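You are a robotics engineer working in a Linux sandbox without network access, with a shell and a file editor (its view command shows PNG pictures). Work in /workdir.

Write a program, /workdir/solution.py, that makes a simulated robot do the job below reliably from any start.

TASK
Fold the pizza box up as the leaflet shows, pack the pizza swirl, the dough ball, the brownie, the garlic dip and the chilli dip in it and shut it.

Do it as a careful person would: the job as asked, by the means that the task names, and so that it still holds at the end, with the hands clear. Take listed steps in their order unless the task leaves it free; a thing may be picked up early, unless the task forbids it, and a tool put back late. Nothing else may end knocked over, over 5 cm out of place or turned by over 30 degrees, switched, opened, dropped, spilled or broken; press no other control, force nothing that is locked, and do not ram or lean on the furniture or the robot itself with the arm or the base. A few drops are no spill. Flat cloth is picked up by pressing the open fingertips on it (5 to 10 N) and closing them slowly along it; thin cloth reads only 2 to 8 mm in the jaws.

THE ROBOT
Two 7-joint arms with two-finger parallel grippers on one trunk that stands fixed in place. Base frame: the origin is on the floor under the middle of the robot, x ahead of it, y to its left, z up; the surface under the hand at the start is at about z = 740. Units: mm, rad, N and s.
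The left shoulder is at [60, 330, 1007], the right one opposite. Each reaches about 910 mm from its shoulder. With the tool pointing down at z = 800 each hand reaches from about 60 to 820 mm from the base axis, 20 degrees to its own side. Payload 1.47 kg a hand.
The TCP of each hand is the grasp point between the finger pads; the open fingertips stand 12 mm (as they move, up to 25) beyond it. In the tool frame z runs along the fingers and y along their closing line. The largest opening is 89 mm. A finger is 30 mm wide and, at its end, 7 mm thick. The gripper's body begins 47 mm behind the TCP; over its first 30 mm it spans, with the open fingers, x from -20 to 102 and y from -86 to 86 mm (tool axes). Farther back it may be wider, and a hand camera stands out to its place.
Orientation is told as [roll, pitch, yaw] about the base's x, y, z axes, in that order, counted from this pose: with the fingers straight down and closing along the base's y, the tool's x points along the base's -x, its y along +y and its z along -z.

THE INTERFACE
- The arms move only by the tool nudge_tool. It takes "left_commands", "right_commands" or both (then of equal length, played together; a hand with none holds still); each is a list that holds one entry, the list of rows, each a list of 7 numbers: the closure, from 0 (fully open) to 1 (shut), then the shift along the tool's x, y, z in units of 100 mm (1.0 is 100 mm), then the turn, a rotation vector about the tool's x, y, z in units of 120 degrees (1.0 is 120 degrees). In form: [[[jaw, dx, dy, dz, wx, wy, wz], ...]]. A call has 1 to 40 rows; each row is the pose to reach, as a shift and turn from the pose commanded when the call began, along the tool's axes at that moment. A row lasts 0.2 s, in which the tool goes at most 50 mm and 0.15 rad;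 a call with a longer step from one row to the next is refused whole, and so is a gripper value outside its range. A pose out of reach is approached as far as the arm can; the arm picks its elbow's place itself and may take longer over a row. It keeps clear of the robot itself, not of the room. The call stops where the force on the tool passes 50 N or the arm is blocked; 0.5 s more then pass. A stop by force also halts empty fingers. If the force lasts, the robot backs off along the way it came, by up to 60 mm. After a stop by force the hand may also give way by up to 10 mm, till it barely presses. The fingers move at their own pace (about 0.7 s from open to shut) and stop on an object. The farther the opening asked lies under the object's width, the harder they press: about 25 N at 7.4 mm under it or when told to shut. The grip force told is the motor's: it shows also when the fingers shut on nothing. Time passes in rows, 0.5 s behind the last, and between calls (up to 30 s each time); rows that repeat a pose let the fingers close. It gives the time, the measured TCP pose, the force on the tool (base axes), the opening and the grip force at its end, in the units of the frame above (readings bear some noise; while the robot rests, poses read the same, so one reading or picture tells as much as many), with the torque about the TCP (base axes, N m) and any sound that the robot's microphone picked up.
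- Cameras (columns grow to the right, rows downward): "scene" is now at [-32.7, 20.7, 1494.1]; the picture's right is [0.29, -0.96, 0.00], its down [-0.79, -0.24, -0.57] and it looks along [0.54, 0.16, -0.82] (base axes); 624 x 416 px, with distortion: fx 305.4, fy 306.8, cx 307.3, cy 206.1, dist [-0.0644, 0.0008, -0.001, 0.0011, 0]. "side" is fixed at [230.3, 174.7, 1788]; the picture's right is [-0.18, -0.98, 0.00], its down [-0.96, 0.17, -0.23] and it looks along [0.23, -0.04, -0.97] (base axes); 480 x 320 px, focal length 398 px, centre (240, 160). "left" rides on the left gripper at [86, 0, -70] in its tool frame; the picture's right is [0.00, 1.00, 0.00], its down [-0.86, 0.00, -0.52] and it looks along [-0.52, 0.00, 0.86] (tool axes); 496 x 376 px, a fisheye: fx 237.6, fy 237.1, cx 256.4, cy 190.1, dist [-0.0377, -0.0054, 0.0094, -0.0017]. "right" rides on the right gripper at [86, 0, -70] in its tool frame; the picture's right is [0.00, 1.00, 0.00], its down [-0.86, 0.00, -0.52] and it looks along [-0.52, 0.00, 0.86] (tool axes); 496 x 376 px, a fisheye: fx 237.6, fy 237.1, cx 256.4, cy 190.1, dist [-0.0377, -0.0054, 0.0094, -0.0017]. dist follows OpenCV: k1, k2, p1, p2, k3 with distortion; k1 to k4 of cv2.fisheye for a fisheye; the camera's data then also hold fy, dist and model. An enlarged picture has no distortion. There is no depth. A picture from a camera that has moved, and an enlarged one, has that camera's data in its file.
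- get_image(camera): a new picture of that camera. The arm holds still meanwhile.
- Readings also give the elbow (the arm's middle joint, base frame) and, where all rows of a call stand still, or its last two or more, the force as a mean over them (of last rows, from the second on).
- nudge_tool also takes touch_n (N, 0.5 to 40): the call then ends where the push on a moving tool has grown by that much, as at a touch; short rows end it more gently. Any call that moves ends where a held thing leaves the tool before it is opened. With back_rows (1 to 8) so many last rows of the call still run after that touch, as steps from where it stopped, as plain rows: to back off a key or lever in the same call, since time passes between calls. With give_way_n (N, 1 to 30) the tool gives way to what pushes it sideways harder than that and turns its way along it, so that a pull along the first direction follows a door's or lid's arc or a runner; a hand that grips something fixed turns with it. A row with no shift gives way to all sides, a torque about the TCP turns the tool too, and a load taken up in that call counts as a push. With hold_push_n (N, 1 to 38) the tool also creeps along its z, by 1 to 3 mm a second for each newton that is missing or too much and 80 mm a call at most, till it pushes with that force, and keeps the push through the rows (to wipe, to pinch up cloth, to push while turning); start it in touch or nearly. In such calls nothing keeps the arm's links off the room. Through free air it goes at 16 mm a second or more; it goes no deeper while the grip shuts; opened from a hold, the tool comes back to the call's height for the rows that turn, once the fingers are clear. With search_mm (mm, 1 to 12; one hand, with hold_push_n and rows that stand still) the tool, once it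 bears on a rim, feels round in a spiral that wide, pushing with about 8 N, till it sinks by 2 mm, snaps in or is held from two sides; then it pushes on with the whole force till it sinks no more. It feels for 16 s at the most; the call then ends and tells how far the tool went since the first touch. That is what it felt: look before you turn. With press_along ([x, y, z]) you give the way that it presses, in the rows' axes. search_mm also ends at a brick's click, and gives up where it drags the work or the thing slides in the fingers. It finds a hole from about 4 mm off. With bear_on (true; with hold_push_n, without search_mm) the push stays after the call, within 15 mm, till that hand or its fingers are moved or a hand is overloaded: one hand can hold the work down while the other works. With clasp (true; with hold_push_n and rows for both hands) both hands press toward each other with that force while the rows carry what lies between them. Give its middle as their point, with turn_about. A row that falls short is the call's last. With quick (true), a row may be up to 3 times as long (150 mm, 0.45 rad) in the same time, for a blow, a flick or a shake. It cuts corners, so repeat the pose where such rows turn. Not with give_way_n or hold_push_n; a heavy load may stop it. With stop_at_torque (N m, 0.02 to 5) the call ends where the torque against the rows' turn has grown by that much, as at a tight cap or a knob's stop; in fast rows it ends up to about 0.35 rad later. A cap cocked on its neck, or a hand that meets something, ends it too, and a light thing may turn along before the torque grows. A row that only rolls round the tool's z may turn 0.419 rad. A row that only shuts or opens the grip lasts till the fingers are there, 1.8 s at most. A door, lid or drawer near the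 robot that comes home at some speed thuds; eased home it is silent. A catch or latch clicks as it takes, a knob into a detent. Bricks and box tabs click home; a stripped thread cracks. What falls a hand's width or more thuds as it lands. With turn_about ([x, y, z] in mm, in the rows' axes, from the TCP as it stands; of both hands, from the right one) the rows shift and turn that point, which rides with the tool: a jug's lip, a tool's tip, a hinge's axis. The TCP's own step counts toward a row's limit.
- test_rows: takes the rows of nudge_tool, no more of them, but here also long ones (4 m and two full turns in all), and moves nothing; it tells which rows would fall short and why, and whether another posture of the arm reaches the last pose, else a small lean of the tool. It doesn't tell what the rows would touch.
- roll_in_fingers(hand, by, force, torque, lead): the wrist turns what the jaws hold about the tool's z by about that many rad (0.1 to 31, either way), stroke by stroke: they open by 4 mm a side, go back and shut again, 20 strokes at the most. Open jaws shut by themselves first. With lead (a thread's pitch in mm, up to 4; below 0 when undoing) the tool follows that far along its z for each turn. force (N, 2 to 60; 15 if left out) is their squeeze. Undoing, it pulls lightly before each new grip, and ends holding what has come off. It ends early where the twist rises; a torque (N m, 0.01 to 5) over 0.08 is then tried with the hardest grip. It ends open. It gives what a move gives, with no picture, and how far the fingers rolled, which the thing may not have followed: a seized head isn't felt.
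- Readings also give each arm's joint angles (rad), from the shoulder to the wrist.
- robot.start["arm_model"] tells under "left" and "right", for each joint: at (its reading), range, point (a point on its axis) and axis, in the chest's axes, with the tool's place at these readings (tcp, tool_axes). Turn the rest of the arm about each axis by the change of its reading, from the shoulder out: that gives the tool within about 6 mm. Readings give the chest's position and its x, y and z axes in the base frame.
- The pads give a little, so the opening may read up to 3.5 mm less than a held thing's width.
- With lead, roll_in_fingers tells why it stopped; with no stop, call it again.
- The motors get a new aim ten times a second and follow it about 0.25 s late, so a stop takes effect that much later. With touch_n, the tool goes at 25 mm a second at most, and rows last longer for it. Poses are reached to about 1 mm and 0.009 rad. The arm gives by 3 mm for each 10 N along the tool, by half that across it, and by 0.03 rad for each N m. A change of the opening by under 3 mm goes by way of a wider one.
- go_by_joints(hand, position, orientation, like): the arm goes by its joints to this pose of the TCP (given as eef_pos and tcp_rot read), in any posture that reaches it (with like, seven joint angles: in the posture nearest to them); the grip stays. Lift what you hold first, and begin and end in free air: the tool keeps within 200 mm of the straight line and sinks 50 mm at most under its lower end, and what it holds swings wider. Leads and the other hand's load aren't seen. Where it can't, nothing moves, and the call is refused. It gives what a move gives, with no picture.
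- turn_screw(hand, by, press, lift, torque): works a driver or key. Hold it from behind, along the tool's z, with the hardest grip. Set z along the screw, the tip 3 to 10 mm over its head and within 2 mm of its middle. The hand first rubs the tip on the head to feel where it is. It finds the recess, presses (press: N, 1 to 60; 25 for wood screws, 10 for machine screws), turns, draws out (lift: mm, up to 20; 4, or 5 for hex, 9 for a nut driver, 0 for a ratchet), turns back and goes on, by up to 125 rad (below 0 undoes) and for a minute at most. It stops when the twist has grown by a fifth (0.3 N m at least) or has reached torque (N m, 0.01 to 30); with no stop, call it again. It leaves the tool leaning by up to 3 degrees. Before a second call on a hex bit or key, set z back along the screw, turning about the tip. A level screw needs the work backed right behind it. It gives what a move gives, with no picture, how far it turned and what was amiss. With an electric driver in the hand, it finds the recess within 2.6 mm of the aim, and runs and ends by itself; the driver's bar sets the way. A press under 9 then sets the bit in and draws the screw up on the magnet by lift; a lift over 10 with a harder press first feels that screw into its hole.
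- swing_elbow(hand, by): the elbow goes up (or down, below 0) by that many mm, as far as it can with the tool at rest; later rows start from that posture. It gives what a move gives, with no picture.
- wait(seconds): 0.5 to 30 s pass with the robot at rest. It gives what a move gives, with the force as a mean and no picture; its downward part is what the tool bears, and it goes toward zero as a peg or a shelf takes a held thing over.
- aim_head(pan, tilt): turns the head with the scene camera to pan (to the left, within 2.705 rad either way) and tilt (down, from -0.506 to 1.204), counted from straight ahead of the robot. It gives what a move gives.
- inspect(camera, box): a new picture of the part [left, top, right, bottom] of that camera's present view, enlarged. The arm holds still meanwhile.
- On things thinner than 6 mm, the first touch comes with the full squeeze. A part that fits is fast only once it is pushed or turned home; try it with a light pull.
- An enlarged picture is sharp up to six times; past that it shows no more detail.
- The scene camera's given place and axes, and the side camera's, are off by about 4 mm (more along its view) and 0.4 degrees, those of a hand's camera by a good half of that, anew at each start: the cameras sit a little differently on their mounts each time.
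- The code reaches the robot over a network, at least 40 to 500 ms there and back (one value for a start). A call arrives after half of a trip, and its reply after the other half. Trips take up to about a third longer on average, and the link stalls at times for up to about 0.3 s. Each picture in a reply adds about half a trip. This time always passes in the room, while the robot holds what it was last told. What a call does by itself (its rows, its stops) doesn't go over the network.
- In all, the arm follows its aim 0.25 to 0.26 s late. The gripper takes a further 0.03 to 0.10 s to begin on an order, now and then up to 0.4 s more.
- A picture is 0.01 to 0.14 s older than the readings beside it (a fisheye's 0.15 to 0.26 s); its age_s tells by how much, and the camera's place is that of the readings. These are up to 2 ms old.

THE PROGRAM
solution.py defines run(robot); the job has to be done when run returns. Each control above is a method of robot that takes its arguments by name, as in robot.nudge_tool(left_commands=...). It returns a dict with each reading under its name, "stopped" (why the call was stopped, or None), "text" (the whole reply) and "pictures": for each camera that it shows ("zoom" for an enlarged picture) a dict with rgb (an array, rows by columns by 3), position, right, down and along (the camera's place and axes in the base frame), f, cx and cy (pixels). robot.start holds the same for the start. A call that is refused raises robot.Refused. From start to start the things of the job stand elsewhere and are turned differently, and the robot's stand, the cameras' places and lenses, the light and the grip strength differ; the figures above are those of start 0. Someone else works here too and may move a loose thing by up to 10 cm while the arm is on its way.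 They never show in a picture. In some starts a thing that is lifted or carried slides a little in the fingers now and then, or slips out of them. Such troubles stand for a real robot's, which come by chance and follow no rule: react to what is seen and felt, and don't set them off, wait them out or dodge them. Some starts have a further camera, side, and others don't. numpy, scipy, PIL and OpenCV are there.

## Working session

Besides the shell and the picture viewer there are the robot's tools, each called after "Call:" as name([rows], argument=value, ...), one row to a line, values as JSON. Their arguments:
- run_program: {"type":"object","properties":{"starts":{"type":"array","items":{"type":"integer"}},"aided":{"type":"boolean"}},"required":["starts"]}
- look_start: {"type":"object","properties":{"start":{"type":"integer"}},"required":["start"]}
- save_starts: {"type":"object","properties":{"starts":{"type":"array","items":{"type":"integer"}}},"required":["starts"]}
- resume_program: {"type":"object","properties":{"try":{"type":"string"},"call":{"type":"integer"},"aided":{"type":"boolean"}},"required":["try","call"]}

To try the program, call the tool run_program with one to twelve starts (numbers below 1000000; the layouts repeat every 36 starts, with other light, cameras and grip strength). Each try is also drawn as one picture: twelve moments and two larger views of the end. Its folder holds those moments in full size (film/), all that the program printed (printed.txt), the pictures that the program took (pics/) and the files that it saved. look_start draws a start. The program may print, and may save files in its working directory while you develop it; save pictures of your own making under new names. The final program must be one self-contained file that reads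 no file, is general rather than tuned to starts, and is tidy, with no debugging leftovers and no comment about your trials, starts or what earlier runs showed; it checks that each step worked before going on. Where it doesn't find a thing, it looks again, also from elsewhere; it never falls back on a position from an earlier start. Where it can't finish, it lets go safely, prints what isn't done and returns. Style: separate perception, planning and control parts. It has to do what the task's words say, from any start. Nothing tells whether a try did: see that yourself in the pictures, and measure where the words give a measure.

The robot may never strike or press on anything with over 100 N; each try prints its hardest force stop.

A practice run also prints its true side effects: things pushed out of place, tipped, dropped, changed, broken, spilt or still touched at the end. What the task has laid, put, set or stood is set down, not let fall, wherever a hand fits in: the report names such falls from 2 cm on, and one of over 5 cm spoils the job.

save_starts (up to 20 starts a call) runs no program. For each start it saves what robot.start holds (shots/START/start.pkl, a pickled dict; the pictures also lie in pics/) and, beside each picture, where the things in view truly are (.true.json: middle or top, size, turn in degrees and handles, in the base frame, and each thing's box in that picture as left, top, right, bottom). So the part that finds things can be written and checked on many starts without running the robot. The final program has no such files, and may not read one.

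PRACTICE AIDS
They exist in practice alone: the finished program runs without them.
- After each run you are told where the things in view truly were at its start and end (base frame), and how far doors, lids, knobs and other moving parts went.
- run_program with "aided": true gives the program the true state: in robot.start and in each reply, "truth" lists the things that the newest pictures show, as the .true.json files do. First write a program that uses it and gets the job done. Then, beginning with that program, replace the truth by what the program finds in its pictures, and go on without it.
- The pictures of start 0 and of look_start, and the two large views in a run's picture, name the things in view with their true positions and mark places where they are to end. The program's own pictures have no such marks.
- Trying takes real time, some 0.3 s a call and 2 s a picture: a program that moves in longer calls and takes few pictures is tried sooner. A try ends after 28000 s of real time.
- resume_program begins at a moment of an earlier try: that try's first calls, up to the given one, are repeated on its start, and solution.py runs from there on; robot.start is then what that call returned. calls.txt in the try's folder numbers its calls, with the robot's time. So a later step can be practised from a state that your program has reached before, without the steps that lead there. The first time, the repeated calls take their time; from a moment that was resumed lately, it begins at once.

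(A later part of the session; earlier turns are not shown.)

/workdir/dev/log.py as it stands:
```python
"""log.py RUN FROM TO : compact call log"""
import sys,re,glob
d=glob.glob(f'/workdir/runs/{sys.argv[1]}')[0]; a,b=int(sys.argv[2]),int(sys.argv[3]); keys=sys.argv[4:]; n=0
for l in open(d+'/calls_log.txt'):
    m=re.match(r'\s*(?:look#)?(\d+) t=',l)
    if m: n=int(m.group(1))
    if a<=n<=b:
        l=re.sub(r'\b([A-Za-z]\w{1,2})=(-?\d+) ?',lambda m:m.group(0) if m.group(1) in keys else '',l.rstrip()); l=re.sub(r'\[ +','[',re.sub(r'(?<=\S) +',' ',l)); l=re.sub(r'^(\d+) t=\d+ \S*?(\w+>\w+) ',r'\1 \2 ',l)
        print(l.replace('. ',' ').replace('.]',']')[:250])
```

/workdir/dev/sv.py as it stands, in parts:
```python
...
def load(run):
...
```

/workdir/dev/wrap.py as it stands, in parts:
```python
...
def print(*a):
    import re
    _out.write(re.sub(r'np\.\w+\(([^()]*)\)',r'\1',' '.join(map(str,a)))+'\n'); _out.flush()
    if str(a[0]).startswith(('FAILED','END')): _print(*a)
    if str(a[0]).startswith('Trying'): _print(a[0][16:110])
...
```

```bash
cd /workdir && cat > dev/y2.py <<'EOF'
import sys,pickle,zlib,re,numpy as np
for run in sys.argv[1:]:
    steps=[(int(m.group(2)),int(m.group(1))) for m in re.finditer(r'== (\d+) .*?call (\d+)',open(f'/workdir/runs/{run}/out.txt').read())]
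    st=pickle.loads(zlib.decompress(open(f'/workdir/runs/{run}/state_1.bin','rb').read()))
    d={}
    for L in pickle.load(open(f'/workdir/runs/{run}/looks.pkl','rb')):
        s=max(b for a,b in steps if a<L['n']); d[s]=L['reading']
    print(run,'wall',st['room']['wall'])
    print('  L',' '.join('%d:%.1f/%.1f/%d'%(s,r['left_joint angles'][1],r['left_joint angles'][2],r['left_elbow'][1]) for s,r in d.items()))
    print('  R',' '.join('%d:%.1f/%.1f'%(s,r['right_joint angles'][1],r['right_joint angles'][2]) for s,r in d.items()))
EOF
python dev/y2.py 067_start7 067_start25 067_start2 067_start12 067_start28 072_start1 072_start7 072_start0 072_start4 072_start25 072_start34; python dev/log.py 072_start25 60 75
```

```text
067_start7 wall 600.0
  L 1:0.2/0.1/299 2:0.5/0.0/251 3:0.2/-0.0/312 4:0.2/-0.0/312 5:0.3/-0.0/325 6:-0.2/-0.1/334 7:0.2/-0.1/360 8:-0.1/-0.1/332 9:0.5/0.3/235 10:0.2/-0.0/307 11:0.5/0.4/238 12:0.5/0.4/239 13:0.5/0.5/248
  R 1:0.6/0.4 2:0.3/0.3 3:0.1/0.3 4:0.5/0.3 5:0.5/0.0 6:0.5/0.0 7:0.5/0.0 8:0.2/0.0 9:-0.2/-0.1 10:-0.2/-0.4 11:0.4/0.1 12:-0.2/0.2 13:0.5/2.9
067_start25 wall 554.0
  L 1:0.8/0.3/270 2:0.9/0.6/292 3:0.5/0.8/379 4:0.5/0.8/379 5:0.5/0.7/382 6:0.0/0.8/324 7:0.3/0.5/378
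  R 1:0.6/0.3 2:0.2/0.3 3:0.1/0.4 4:0.6/0.3 5:0.5/0.1 6:0.5/0.1 7:0.5/0.1
067_start2 wall 604.0
  L 1:0.6/0.1/269 2:0.7/0.4/282 3:0.3/0.5/333 4:0.3/0.5/333 5:0.3/0.4/352 6:-0.1/0.4/316 7:0.2/0.4/365 8:-0.1/0.2/323 9:0.7/0.6/277 10:0.4/0.4/344 11:0.7/0.5/276 12:0.7/0.5/274 13:0.7/0.6/272 14:0.1/0.4/309 15:0.1/0.4/311 16:0.1/0.3/309 17:0.1/0.3/308 18:0.1/0.2/309 19:0.2/-0.1/330
  R 1:0.6/0.4 2:0.2/0.3 3:0.0/0.3 4:0.6/0.3 5:0.5/0.1 6:0.5/0.1 7:0.5/0.1 8:0.2/0.1 9:0.1/-0.0 10:0.1/-0.0 11:0.7/0.1 12:0.0/0.3 13:-0.1/0.5 14:-0.2/-0.2 15:-0.2/-0.2 16:-0.2/-0.2 17:-0.2/-0.2 18:-0.2/-0.2 19:0.2/-0.2
067_start12 wall 652.0
  L 1:0.5/-0.3/246 2:0.6/0.3/283 3:0.3/0.3/336 4:0.3/0.3/336 5:0.4/0.2/351 6:-0.0/0.1/333 7:0.4/0.2/393 8:0.0/0.0/336 9:0.5/0.5/260 10:0.3/0.1/327 11:0.5/0.5/266 12:0.5/0.5/264 13:0.5/0.5/267 14:-0.2/0.3/316 15:-0.2/0.2/317 16:-0.2/0.2/318 17:-0.2/0.2/317 18:-0.2/0.2/320 19:0.0/-0.2/336
  R 1:0.8/0.5 2:0.4/0.3 3:0.2/0.5 4:0.6/0.5 5:0.6/0.2 6:0.6/0.2 7:0.6/0.2 8:0.3/0.2 9:-0.2/0.0 10:-0.2/-0.3 11:0.4/0.2 12:-0.2/0.4 13:-0.4/1.1 14:-0.5/-0.4 15:-0.5/-0.4 16:-0.5/-0.4 17:-0.5/-0.4 18:-0.5/-0.4 19:-0.5/-1.6
067_start28 wall 654.0
  L 1:0.4/0.0/281 2:0.4/0.2/283 3:0.2/0.1/324 4:0.2/0.1/321 5:0.2/0.1/337 6:-0.2/0.1/328 7:0.2/0.0/367 8:-0.1/-0.0/331 9:0.4/0.4/252 10:0.1/0.0/317 11:0.4/0.4/251 12:0.4/0.4/250 13:0.4/0.5/254 14:-0.4/0.3/328 15:-0.4/0.2/324 16:-0.3/0.2/332 17:-0.3/0.2/332 18:-0.3/0.2/332 19:-0.3/-0.3/352
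  R 1:0.7/0.2 2:0.3/0.1 3:0.1/0.1 4:0.3/0.1 5:0.5/-0.1 6:0.5/-0.1 7:0.5/-0.1 8:0.2/-0.2 9:-0.4/-0.1 10:-0.6/-0.7 11:0.3/0.5 12:-0.4/0.4 13:-0.6/1.1 14:-0.5/-0.7 15:-0.4/-0.6 16:-0.4/-0.4 17:-0.4/-0.4 18:-0.4/-0.4 19:-0.0/-0.5
072_start1 wall 652.0
  L 2:-0.2/-0.0/331 3:0.3/0.1/304 4:0.4/0.4/307 5:0.1/0.2/332 6:0.1/0.2/332 7:0.2/0.2/351 8:-0.3/0.2/313 9:0.1/0.1/372 10:-0.2/0.0/325 11:0.4/0.5/263 12:0.1/0.1/323 13:0.4/0.4/262 14:0.4/0.4/262 15:0.4/0.4/263 16:-0.4/0.1/336 17:-0.4/0.1/339 18:-0.4/0.1/339 19:-0.4/0.1/337 20:-0.4/0.1/336 21:-0.2/-0.3/352
  R 2:0.3/0.3 3:0.8/0.5 4:0.4/0.4 5:0.1/0.5 6:0.5/0.5 7:0.6/0.2 8:0.6/0.2 9:0.6/0.2 10:0.2/0.2 11:-0.1/0.0 12:-0.2/-0.2 13:0.5/0.2 14:-0.2/0.3 15:-0.4/1.1 16:-0.5/-0.3 17:-0.5/-0.3 18:-0.5/-0.3 19:-0.5/-0.3 20:-0.5/-0.3 21:-0.0/-0.8
072_start7 wall 600.0
  L 3:0.3/0.6/330 4:0.5/0.4/294 5:0.2/0.4/332 6:0.2/0.4/332 7:0.3/-0.1/324 8:-0.2/0.2/321 9:0.2/0.1/367 10:-0.2/-0.9/376 11:0.5/0.6/260 12:0.2/0.2/316 13:0.5/0.5/256 14:0.5/0.5/257 15:0.5/0.6/261 16:-0.2/0.4/312 17:-0.2/0.2/325 18:-0.2/0.2/328 19:-0.3/0.8/275 20:-0.2/0.3/318 21:-0.2/-0.7/366
  R 3:0.6/0.4 4:0.3/0.3 5:0.0/0.3 6:0.4/0.3 7:0.5/0.0 8:0.5/0.1 9:0.5/0.1 10:0.2/0.0 11:-0.2/-0.1 12:-0.2/-0.5 13:0.4/0.1 14:-0.2/0.2 15:-0.5/0.9 16:-0.5/-0.3 17:-0.5/-0.3 18:-0.5/-0.3 19:-0.5/-0.3 20:-0.5/-0.3 21:-0.1/-0.7
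072_start0 wall 550.0
  L 2:-0.1/1.0/297 3:-0.6/2.5/188 4:-0.6/3.0/213 5:-0.3/2.5/247 6:-0.3/2.5/247 7:-0.4/2.4/250 8:0.2/2.4/380 9:-0.2/2.3/312 10:-0.6/2.6/191
  R 2:0.2/0.3 3:0.6/0.5 4:0.1/0.5 5:-0.1/0.2 6:0.4/0.2 7:0.4/-0.0 8:0.4/-0.0 9:0.4/-0.0 10:0.3/-0.4
072_start4 wall 552.0
  L 2:0.4/-1.9/233 3:0.5/-0.2/233 4:0.5/0.1/234 5:0.3/0.7/342 6:0.3/0.7/342 7:0.3/-0.3/286 8:-0.2/0.3/308 9:-0.4/2.0/263 10:-0.2/2.5/263
  R 2:0.1/0.5 3:0.6/0.7 4:0.2/0.6 5:-0.2/0.3 6:0.2/0.3 7:0.4/0.0 8:0.4/0.0 9:0.4/0.1 10:0.1/0.2
072_start25 wall 552.0
  L 2:0.1/-0.6/306 3:0.7/-0.5/209
  R 2:0.4/0.5 3:0.7/0.6
072_start34 wall 700.0
  L 2:-0.3/0.4/288 3:0.4/0.6/356 4:0.5/0.7/366 5:0.1/0.7/341 6:0.1/0.7/341 7:0.2/0.7/373 8:-0.4/0.3/288 9:0.1/0.1/367 10:-0.3/0.2/309 11:0.3/0.6/295 12:0.1/0.2/341 13:0.3/0.5/288 14:0.3/0.5/288 15:0.3/0.6/288 16:-0.4/0.2/324 17:-0.4/0.2/321 18:-0.1/-0.3/352
  R 2:0.4/0.1 3:0.8/0.4 4:0.4/0.3 5:0.2/0.5 6:0.6/0.5 7:0.6/0.2 8:0.6/0.2 9:0.6/0.2 10:0.3/0.2 11:-0.2/0.2 12:-0.2/-0.1 13:0.5/0.4 14:-0.2/0.5 15:-0.4/1.4 16:-0.5/0.0 17:-0.5/0.0 18:-0.5/0.0
60 drag>touch_down | L(still) n0 [0.3 122.8 4.2] y-180 l[0 15] w0.1 F[0.1 0.6 0.3] e205,253,1256 | R n9 [0.1 -123.6 3.5] y-180 l[0 -8] w0.0 F[0 -0.2 1.1] e244,-282,1231
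      ! stopped in row 7 (right hand): the force on the tool changed by as much as was asked; the commanded pose now lies on the row's line, as far along as the tool got
61 press>bear | L n4 [-0.1 123.7 3.9] y-180 l[0 15] w0.1 F[0.7 -2.2 2.2] e205,256,1254 | R(still) n0 [0.1 -123.6 3.5] y-180 l[0 -8] w0.0 F[-0.2 0.2 0.5] e244,-282,1231
62 make_room>drag | L n9 [-27.6 126.4 3.1] y-173 l[-3 15] w0.1 F[6.6 1.2 12.7] e181,264,1269 | R n9 [0.8 -119.2 2.8] y-172 l[1 -8] w0.0 F[-2.4 -1.9 12.7] e249,-282,1231 
63 drag>let_go | L n4 [-27.6 128 11.6] y-173 l[-2 15] w0.1 F[0.8 1.3 -0.1] e178,269,1271 | R n4 [0 -119.4 11.2] y-173 l[1 -8] w0.0 F[-0.2 0.5 0.2] e242,-285,1234 
64 make_room>drag | L n3 [-26.8 128 100.3] y-173 l[-2 15] w0.1 F[0.1 0.7 0 ] e128,306,1294 | R n3 [0.8 -118.3 99.2] y-173 l[1 -8] w0.0 F[0.4 -0.5 0.2] e202,-290,1262 
  look#67 t=83 [512.8 91.3 2.2] moved [2.8 1.3 -1.8] err [-1.2 -0.7 0.2] tilt 0 
68 perform>mind_elbows 
== 3 fold up the far side
69 hold>travel | L n16 [136.2 0.4 99 ] y-90 l[0 -0] w39.9 F[0.5 -0 -0.4] e230,141,1161 
70 hover>travel | R n23 [-27.3 -53.2 94.9] y-77 l[-10 -3] w0.0 F[-0.8 1.1 0.1] e209,-284,1260 
      ! right hand out of reach, approached as far as the arm can: row 17 (row 17: the arm would meet the other arm; short by 4.0 mm and 0.087 rad)
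71 back_out>back_out | R n5 [-27.2 -53.4 94.9] y-77 l[-10 -3] w0.0 F[0.6 -0.5 -0.8] e209,-284,1260 
      ! right hand out of reach, approached as far as the arm can: row 2 (row 2: the arm would meet the other arm; short by 10.0 mm and 0.0 rad)
  look#74 t=94 [513.6 90.9 2 ] moved [0.8 -0.4 -0.2] err [-0.4 -1.1 0 ] tilt 0 
75 hover>travel | L n18 [-2.1 120.6 90.3] y-180 l[-0 15] w0.0 F[-0.1 -0.7 0.4] e137,274,1287 | R n18 [0.7 -123.2 90.3] y-180 l[-0 -8] w0.0 F[-0.4 0.4 -0.2] e205,-292,1262 
```

```bash
cd /workdir && python - <<'EOF'
import json,glob
for s in range(36):
    fs=glob.glob(f'shots/{s}/pics/*scene*.true.json')+glob.glob(f'shots/{s}/pics/*side*.true.json')
    seen={}
    for f in fs:
        d=json.load(open(f)); d=d if isinstance(d,list) else d.get('things',d)
        for t in d:
            seen[t['name']]=t
    if s in(0,1,2,34,19,25): print(s,{k:(v.get('size'),v.get('yaw')) for k,v in seen.items() if any(w in k for w in('brownie','dough','swirl','dip','board'))})
EOF
cat src/p1_see.py | sed -n '/^Sighting/,$p' | head -90; ls runs/072_start25
```

```text
0 {'pizza swirl': ([53.0, 53.0, 23.0], 86.0), 'dough ball': ([46.0, 46.0, 29.0], 126.0), 'brownie': ([48.0, 42.0, 21.0], 94.0), 'garlic dip': ([47.0, 47.0, 24.0], -94.0), 'chilli dip': ([47.0, 47.0, 24.0], -74.0)}
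1 {'pizza swirl': ([53.0, 53.0, 23.0], -82.0), 'dough ball': ([46.0, 46.0, 29.0], -42.0), 'brownie': ([48.0, 42.0, 21.0], -74.0), 'garlic dip': ([47.0, 47.0, 24.0], 98.0), 'chilli dip': ([47.0, 47.0, 24.0], 118.0), 'white serving board': ([145.0, 300.0, 10.0], 98.0)}
2 {'pizza swirl': ([53.0, 53.0, 23.0], 77.0), 'dough ball': ([46.0, 46.0, 29.0], 117.0), 'brownie': ([48.0, 42.0, 21.0], 85.0), 'garlic dip': ([47.0, 47.0, 24.0], -103.0), 'chilli dip': ([47.0, 47.0, 24.0], -83.0), 'white serving board': ([145.0, 300.0, 10.0], -103.0)}
19 {'pizza swirl': ([53.0, 53.0, 23.0], 93.0), 'dough ball': ([46.0, 46.0, 29.0], 133.0), 'brownie': ([48.0, 42.0, 21.0], 101.0), 'garlic dip': ([47.0, 47.0, 24.0], -87.0), 'chilli dip': ([47.0, 47.0, 24.0], -67.0), 'white serving board': ([145.0, 300.0, 10.0], -87.0)}
25 {'pizza swirl': ([53.0, 53.0, 23.0], -79.0), 'dough ball': ([46.0, 46.0, 29.0], -39.0), 'brownie': ([48.0, 42.0, 21.0], -71.0), 'garlic dip': ([47.0, 47.0, 24.0], 101.0), 'chilli dip': ([47.0, 47.0, 24.0], 121.0)}
34 {'pizza swirl': ([53.0, 53.0, 23.0], -87.0), 'dough ball': ([46.0, 46.0, 29.0], -47.0), 'brownie': ([48.0, 42.0, 21.0], -79.0), 'garlic dip': ([47.0, 47.0, 24.0], 93.0), 'chilli dip': ([47.0, 47.0, 24.0], 113.0), 'white serving board': ([145.0, 300.0, 10.0], 93.0)}
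Sighting = namedtuple("Sighting", "point yaw score")


def food_likeness(name, colour, cell):
    """How much each pixel looks like the top of this food, or like the rim of this dip."""
    if name in ("pizza swirl", "dough ball"):
        colour = blur(colour, 2 / cell)
    warm, red, light = np.moveaxis(colour, -1, 0)
    redder_than_card = red - 0.385 * warm
    if name == "pizza swirl":
        return ramp(warm, 0.62, 0.85) * ramp(red, 0.28, 0.36)
    if name == "dough ball":
        return ramp(warm, 0.54, 0.66) * ramp(redder_than_card, 0.025, -0.005) * ramp(red, 0.17, 0.21)
    if name == "brownie":
        dark, on_card = ramp(light - blur(light, 40 / cell), -0.15, -0.4), ramp(blur(warm, 40 / cell), 0.3, 0.4)
        return ramp(redder_than_card, 0.03, 0.07) * np.maximum(dark, on_card * ramp(redder_than_card, 0.4, 0.3))
    return ramp(-red, 0.02, 0.14) if name == "garlic dip" else ramp(redder_than_card, 0.06, 0.2)


def food_pattern(name, yaw, cell):
    """A filter that adds up what belongs to the food and takes off what lies beside it."""
    food = FOODS[name]
    x, y = cell * np.mgrid[-int(44 / cell):int(44 / cell) + 1, -int(44 / cell):int(44 / cell) + 1]
    beyond = np.hypot(x, y) - food.length / 2
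    if name == "brownie":
        beyond = np.maximum(abs(x * cos(yaw) + y * sin(yaw)) - food.length / 2,
                            abs(y * cos(yaw) - x * sin(yaw)) - food.width / 2)
    own = ramp(beyond, 0, -2) * (ramp(beyond, -7, -5) if "dip" in name else 1)
    beside = ramp(beyond, -1, 1) * (beyond < 8) + ((beyond < -9) if "dip" in name else 0)
    return (own / own.sum() - beside / beside.sum()).astype(np.float32)


def find_food(views, tints, name, around, radius, ground=BOARD):
    """The best sighting of a food within `radius` of a base-frame point, or None."""
    cell, food = 1.0 if radius < 100 else 2.0, FOODS[name]
    xs, ys = (c + np.arange(-radius - 45, radius + 46, cell) for c in around[:2])
    grid = table_grid(xs, ys, ground + food.height * (1 if "dip" in name else 0.55))
    likeness, weight = 0, 1e-6
    for view in views:
        sharpness = view.sees(grid) * view.pixels_per_mm(grid) ** 2
        likeness = likeness + sharpness * food_likeness(name, view.colours(grid) - tints[view.camera], cell)
        weight = weight + sharpness
    likeness = (likeness / weight).astype(np.float32)
    best = None
    for yaw in (range(0, 180, 3 if radius < 100 else 15) if name == "brownie" else [0]):
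        score = cv2.filter2D(likeness, -1, food_pattern(name, yaw, cell), borderType=cv2.BORDER_CONSTANT)
        score[np.hypot(grid[..., 0] - around[0], grid[..., 1] - around[1]) > radius] = 0
        i, j = np.unravel_index(np.argmax(score), score.shape)
        if score[i, j] > (best.score if best else 0.42):
            best = Sighting(grid[i, j], yaw, score[i, j])
    return best


class Eyes:
    """Takes the pictures and keeps track of the box: its pose and the angles of its creases."""

    def __init__(self, robot, arms):
        self.robot, self.arms, self.reading = robot, arms, robot.start
        self.mounts = {camera: np.zeros(6) for camera in ("scene",) + HANDS}
        self.frame, self.angles, self.firm, self.lid_down = Frame(450, 100, 0), {}, list(PANELS), False
        self.tints, self.room, self.scene = {}, None, None

    def view(self, camera):
        picture = self.robot.get_image(camera=camera)["pictures"][camera]
        view = View(camera, picture, self.reading, self.arms, self.mounts)
        if camera == "scene":
            self.scene = view
        return view

    def close_up(self, points):
        """An enlarged scene picture that holds these base-frame points."""
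        size = np.array(self.scene.rgb.shape[1::-1])
        pixels = self.scene.project(points)
        half = size / 2 * np.clip(np.max(np.ptp(pixels, axis=0) / size) * 1.15, 0.17, 1)
        middle = np.clip((pixels.min(0) + pixels.max(0)) / 2, half, size - half)
        reply = self.robot.inspect(camera="scene", box=[int(v) for v in np.r_[middle - half, middle + half]])
        return View("scene", reply["pictures"]["zoom"], self.reading, self.arms, self.mounts)

    def model(self):
        """The creases' angles and the panels that can be measured by. Pressing the lid flat may tip the tray up."""
        if self.lid_down and "back wall" in self.angles:
            return {**self.angles, "back wall": 0, "lid": 0}, [n for n in carried_by("lid") if n == "lid" or n not in self.angles]
        return self.angles, self.firm

    def box_views(self, hands=HANDS):
        angles, firm = self.model()
        outline = np.concatenate([placed(folded(angles), name, PANELS[name].rim) for name in firm])
        return [self.close_up(self.frame.to_base(outline))] + [self.view(hand) for hand in hands]

    def find_blank(self):
calls.txt
calls_log.txt
film
film.png
looks.pkl
out.txt
pics
printed.txt
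solution.py
state_0.bin
state_1.bin
state_2.bin
state_3.bin
survey.pkl
```

```bash
cd /workdir && head -12 runs/072_start25/out.txt | cut -c1-200; python dev/log.py 072_start25 20 52; cat dev/rect2.py | head -40
```

```text
== 0 find the blank (call 0, t=0, real 0)
   survey True [651.7  48.2 -34.4] (552.0, 440.0, []) {}
== 1 get the cloth off the blank (call 16, t=15, real 59)
   cloths []
== 2 put the cloth back (call 17, t=23, real 65)
   place -166 [510.  90.   4.] 2
  look#22 t=29 [651.5  48.  -34.4] moved [-0.2 -0.2 -0. ] err [-0.5 -0.  -0.4] tilt 0 
  look#35 t=48 [545.1  92.3 -10.7] moved [ 35.1   2.3 -14.7] err [-0.9  0.3  0.3] tilt 0 
  look#40 t=53 [545.1  92.  -10.7] moved [ 0.  -0.2  0. ] err [-0.9  0.   0.3] tilt 0 
  look#51 t=67 [521.4  87.6  -2.2] moved [11.4 -2.4 -6.2] err [-0.6 -0.4 -0.2] tilt 0 
  look#55 t=70 [521.5  87.8  -2.2] moved [ 0.1  0.1 -0. ] err [-0.5 -0.2 -0.2] tilt 0 
  look#67 t=83 [512.8  91.3   2.2] moved [ 2.8  1.3 -1.8] err [-1.2 -0.7  0.2] tilt 0 f2=1
  look#22 t=29 [651.5 48 -34.4] moved [-0.2 -0.2 -0 ] err [-0.5 -0 -0.4] tilt 0
23 make_room>drag | L n2 [1 120.8 24.6] y-180 l[0 15] w0.1 F[0.2 -0.1 -0.1] e342,279,1082 | R n2 [-0.8 -123 22.3] y-180 l[0 -8] w0.0 F[0.6 0.3 0.2] e249,-263,1227
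24 drag>touch_down | L n1 [-0.8 122.5 10.1] y-180 l[0 15] w0.1 F[0.3 1 0.1] e344,278,1080
25 drag>touch_down | L n8 [-0.6 123.8 4.2] y-180 l[0 15] w0.1 F[-0.8 -0.6 1.3] e344,278,1075
      ! stopped in row 6 (left hand): the force on the tool changed by as much as was asked; the commanded pose now lies on the row's line, as far along as the tool got
26 drag>touch_down | L(still) n0 [-0.7 123.8 4.3] y-180 l[0 15] w0.1 F[-0 -1.4 0.9] e345,278,1071 | R n1 [-0.3 -124.1 10.5] y-180 l[0 -8] w0.0 F[0.5 -0.6 0.1] e254,-264,1222
27 drag>touch_down | L(still) n0 [-0.6 123.8 4.3] y-180 l[0 15] w0.1 F[-0.2 0.6 -0.4] e345,281,1072 | R n8 [-1.1 -123.7 3.6] y-180 l[0 -8] w0.0 F[-0.1 -0.7 0.5] e256,-262,1219
      ! stopped in row 6 (right hand): the force on the tool changed by as much as was asked; the commanded pose now lies on the row's line, as far along as the tool got
28 press>bear | L n4 [-0.7 123.9 4 ] y-180 l[-0 15] w0.1 F[1.1 0.3 3.2] e344,276,1074 | R(still) n0 [-1 -123.7 3.7] y-180 l[0 -8] w0.0 F[-0.7 -0.5 0.1] e256,-262,1219
29 make_room>drag | L n37 [-227 49 3.2] y-139 l[-11 11] w0.1 F[6.1 4 17.7] e183,308,1273 | R n37 [-68.6 -141.1 2.9] y-139 l[5 -7] w0.0 F[4.4 -1 14.9] e249,-282,1233
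30 drag>let_go | L n5 [-227 50 11.7] y-139 l[-10 11] w0.1 F[0.9 0.5 0.7] e178,308,1278 | R n5 [-69.4 -141.3 11.9] y-139 l[5 -6] w0.0 F[-0.2 0.1 -0.2] e247,-283,1235
31 make_room>drag | L n3 [-227.4 49 100.2] y-139 l[-10 11] w0.1 F[0.3 -0.1 -0.5] e119,321,1299 | R n3 [-69 -140.9 99.2] y-139 l[5 -6] w0.0 F[0.7 -0.4 -1.1] e207,-291,1265
  look#35 t=48 [545.1 92.3 -10.7] moved [35.1 2.3 -14.7] err [-0.9 0.3 0.3] tilt 0
36 hover>travel | L n5 [-0.6 123.3 88.1] y-180 l[0 15] w0.1 F[-0.6 -0.7 0 ] e198,308,1266 | R n5 [0.1 -122.6 88.9] y-180 l[-0 -8] w0.0 F[0.7 -0.3 -1.3] e204,-284,1262
37 t=53 perform>perform>make_room>hover>travel>mind_elbows
  look#40 t=53 [545.1 92 -10.7] moved [0 -0.2 0 ] err [-0.9 0 0.3] tilt 0
41 make_room>drag | L n2 [-1 122.5 21.9] y-180 l[0 15] w0.1 F[0.9 0.1 0.3] e225,251,1241 | R n2 [-0.9 -123.5 21.6] y-180 l[0 -8] w0.0 F[-1.1 -0.3 -0.9] e232,-276,1240
42 drag>touch_down | L n1 [0.1 121.1 12.9] y-180 l[-0 15] w0.1 F[-0.3 0.3 0 ] e231,251,1237
43 drag>touch_down | L n9 [1.3 122.5 4.2] y-180 l[-0 15] w0.1 F[-0.4 0.1 0.9] e236,251,1233
      ! stopped in row 7 (left hand): the force on the tool changed by as much as was asked; the commanded pose now lies on the row's line, as far along as the tool got
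44 drag>touch_down | L(still) n0 [1.2 122.5 4.2] y-180 l[-0 15] w0.1 F[-0.4 -0.5 1.4] e236,251,1233 | R n1 [-0.9 -122.3 10.6] y-180 l[0 -8] w0.0 F[-0.8 -0.9 -0.1] e242,-274,1238
45 drag>touch_down | L(still) n0 [1.2 122.5 4.2] y-180 l[-0 15] w0.1 F[-0.5 0.1 1.4] e236,251,1233 | R n8 [-0.1 -121.9 3.6] y-180 l[0 -8] w0.0 F[0.4 -0.7 0.6] e246,-272,1233
      ! stopped in row 6 (right hand): the force on the tool changed by as much as was asked; the commanded pose now lies on the row's line, as far along as the tool got
46 make_room>drag | L n15 [-69.7 109.1 3.2] y-164 l[-5 15] w0.1 F[7.5 0.6 13.5] e181,266,1271 | R n15 [-5.1 -130.1 2.9] y-164 l[2 -8] w0.0 F[-1.5 0.7 13.6] e246,-285,1232
47 drag>let_go | L n5 [-69.4 108.8 12.6] y-164 l[-4 14] w0.1 F[0.3 0.6 0.3] e178,265,1273 | R n5 [-4.2 -131.2 13.3] y-164 l[2 -8] w0.0 F[0.5 -0.2 0 ] e241,-287,1236
48 make_room>drag | L n3 [-70.1 110.5 100.7] y-164 l[-4 14] w0.1 F[0.2 0.1 -0.7] e124,309,1294 | R n3 [-5.2 -131.7 99.6] y-164 l[2 -8] w0.0 F[-0.5 0.7 -0.3] e198,-295,1267
  look#51 t=67 [521.4 87.6 -2.2] moved [11.4 -2.4 -6.2] err [-0.6 -0.4 -0.2] tilt 0
52 hover>travel | L n4 [-0.4 120.9 89.5] y-180 l[0 15] w0.1 F[-0.5 1 -0.2] e159,285,1283 | R n4 [-0.7 -123.4 89.5] y-180 l[0 -8] w0.0 F[-0.5 -0.3 0.7] e201,-291,1263
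import sys,pickle,numpy as np,cv2
src=''.join(open('/workdir/src/'+f).read() for f in('p0_model.py','p1_see.py','p2_plan.py'));exec(src)
import zlib
def rect(run,step=1):
    st=pickle.loads(zlib.decompress(open(f'/workdir/runs/{run}/state_{step}.bin','rb').read()))
    return st
tiles=[]
for run in sys.argv[1:]:
    st=rect(run); s=run.split('start')[1]
    start=pickle.load(open(f'/workdir/shots/{s}/start.pkl','rb'))
    arms={h:ArmModel(start,h) for h in HANDS}
    v=View('scene',start['pictures']['scene'],start,arms,{'scene':np.zeros(6)})
    xs,ys=np.arange(900,150,-2.0),np.arange(760,-520,-2.0)
    g=table_grid(xs,ys,5)
    im=np.clip(v.sample(v.rgb,v.project(g))*1.5,0,255).astype(np.uint8)[...,::-1].copy()
    r=Room.__new__(Room); r.__dict__=st['room']
    m=(r.clearance(g)<=0).astype(np.uint8)
    cs,_=cv2.findContours(m,cv2.RETR_LIST,cv2.CHAIN_APPROX_NONE); cv2.drawContours(im,cs,-1,(0,0,255),1)
    f=Frame(*st['frame'])
    for p in PANELS.values():
        q=f.to_base(np.c_[p.outline,np.zeros(len(p.outline))]); cv2.polylines(im,[np.c_[(760-q[:,1])/2,(900-q[:,0])/2].round().astype(np.int32)],True,(0,255,0),1)
    cv2.line(im,(int((760-r.wall)/2),0),(int((760-r.wall)/2),400),(255,0,0),1)
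    cv2.putText(im,run,(5,15),0,.5,(255,255,255)); tiles.append(im)
while len(tiles)%2: tiles.append(tiles[0]*0)
cv2.imwrite('/workdir/v.png',np.vstack([np.hstack(tiles[i:i+2]) for i in range(0,len(tiles),2)]))
```

```bash
cd /workdir && python dev/rect2.py 072_start25 072_start4; cat runs/072_start25/printed.txt | tail -5 | cut -c1-300; ls runs/072_start25/film
```

```text
fold up the far side: right hand out of reach, approached as far as the arm can: row 17 (row 1
fold up the far side: the pad does not get to the far side's edge
fold up the far side: the pad does not get to the far side's edge
fold up the far side: the pad does not get to the far side's edge
FAILED call 187 Trouble("the far side's edge is not on the pad") @ perform:1946 > perform:1450 > fold:1619 > lift:1611 
00_0s.png
01_8s.png
02_29s.png
03_49s.png
04_64s.png
05_80s.png
06_106s.png
07_127s.png
08_151s.png
09_178s.png
10_222s.png
11_250s.png
```

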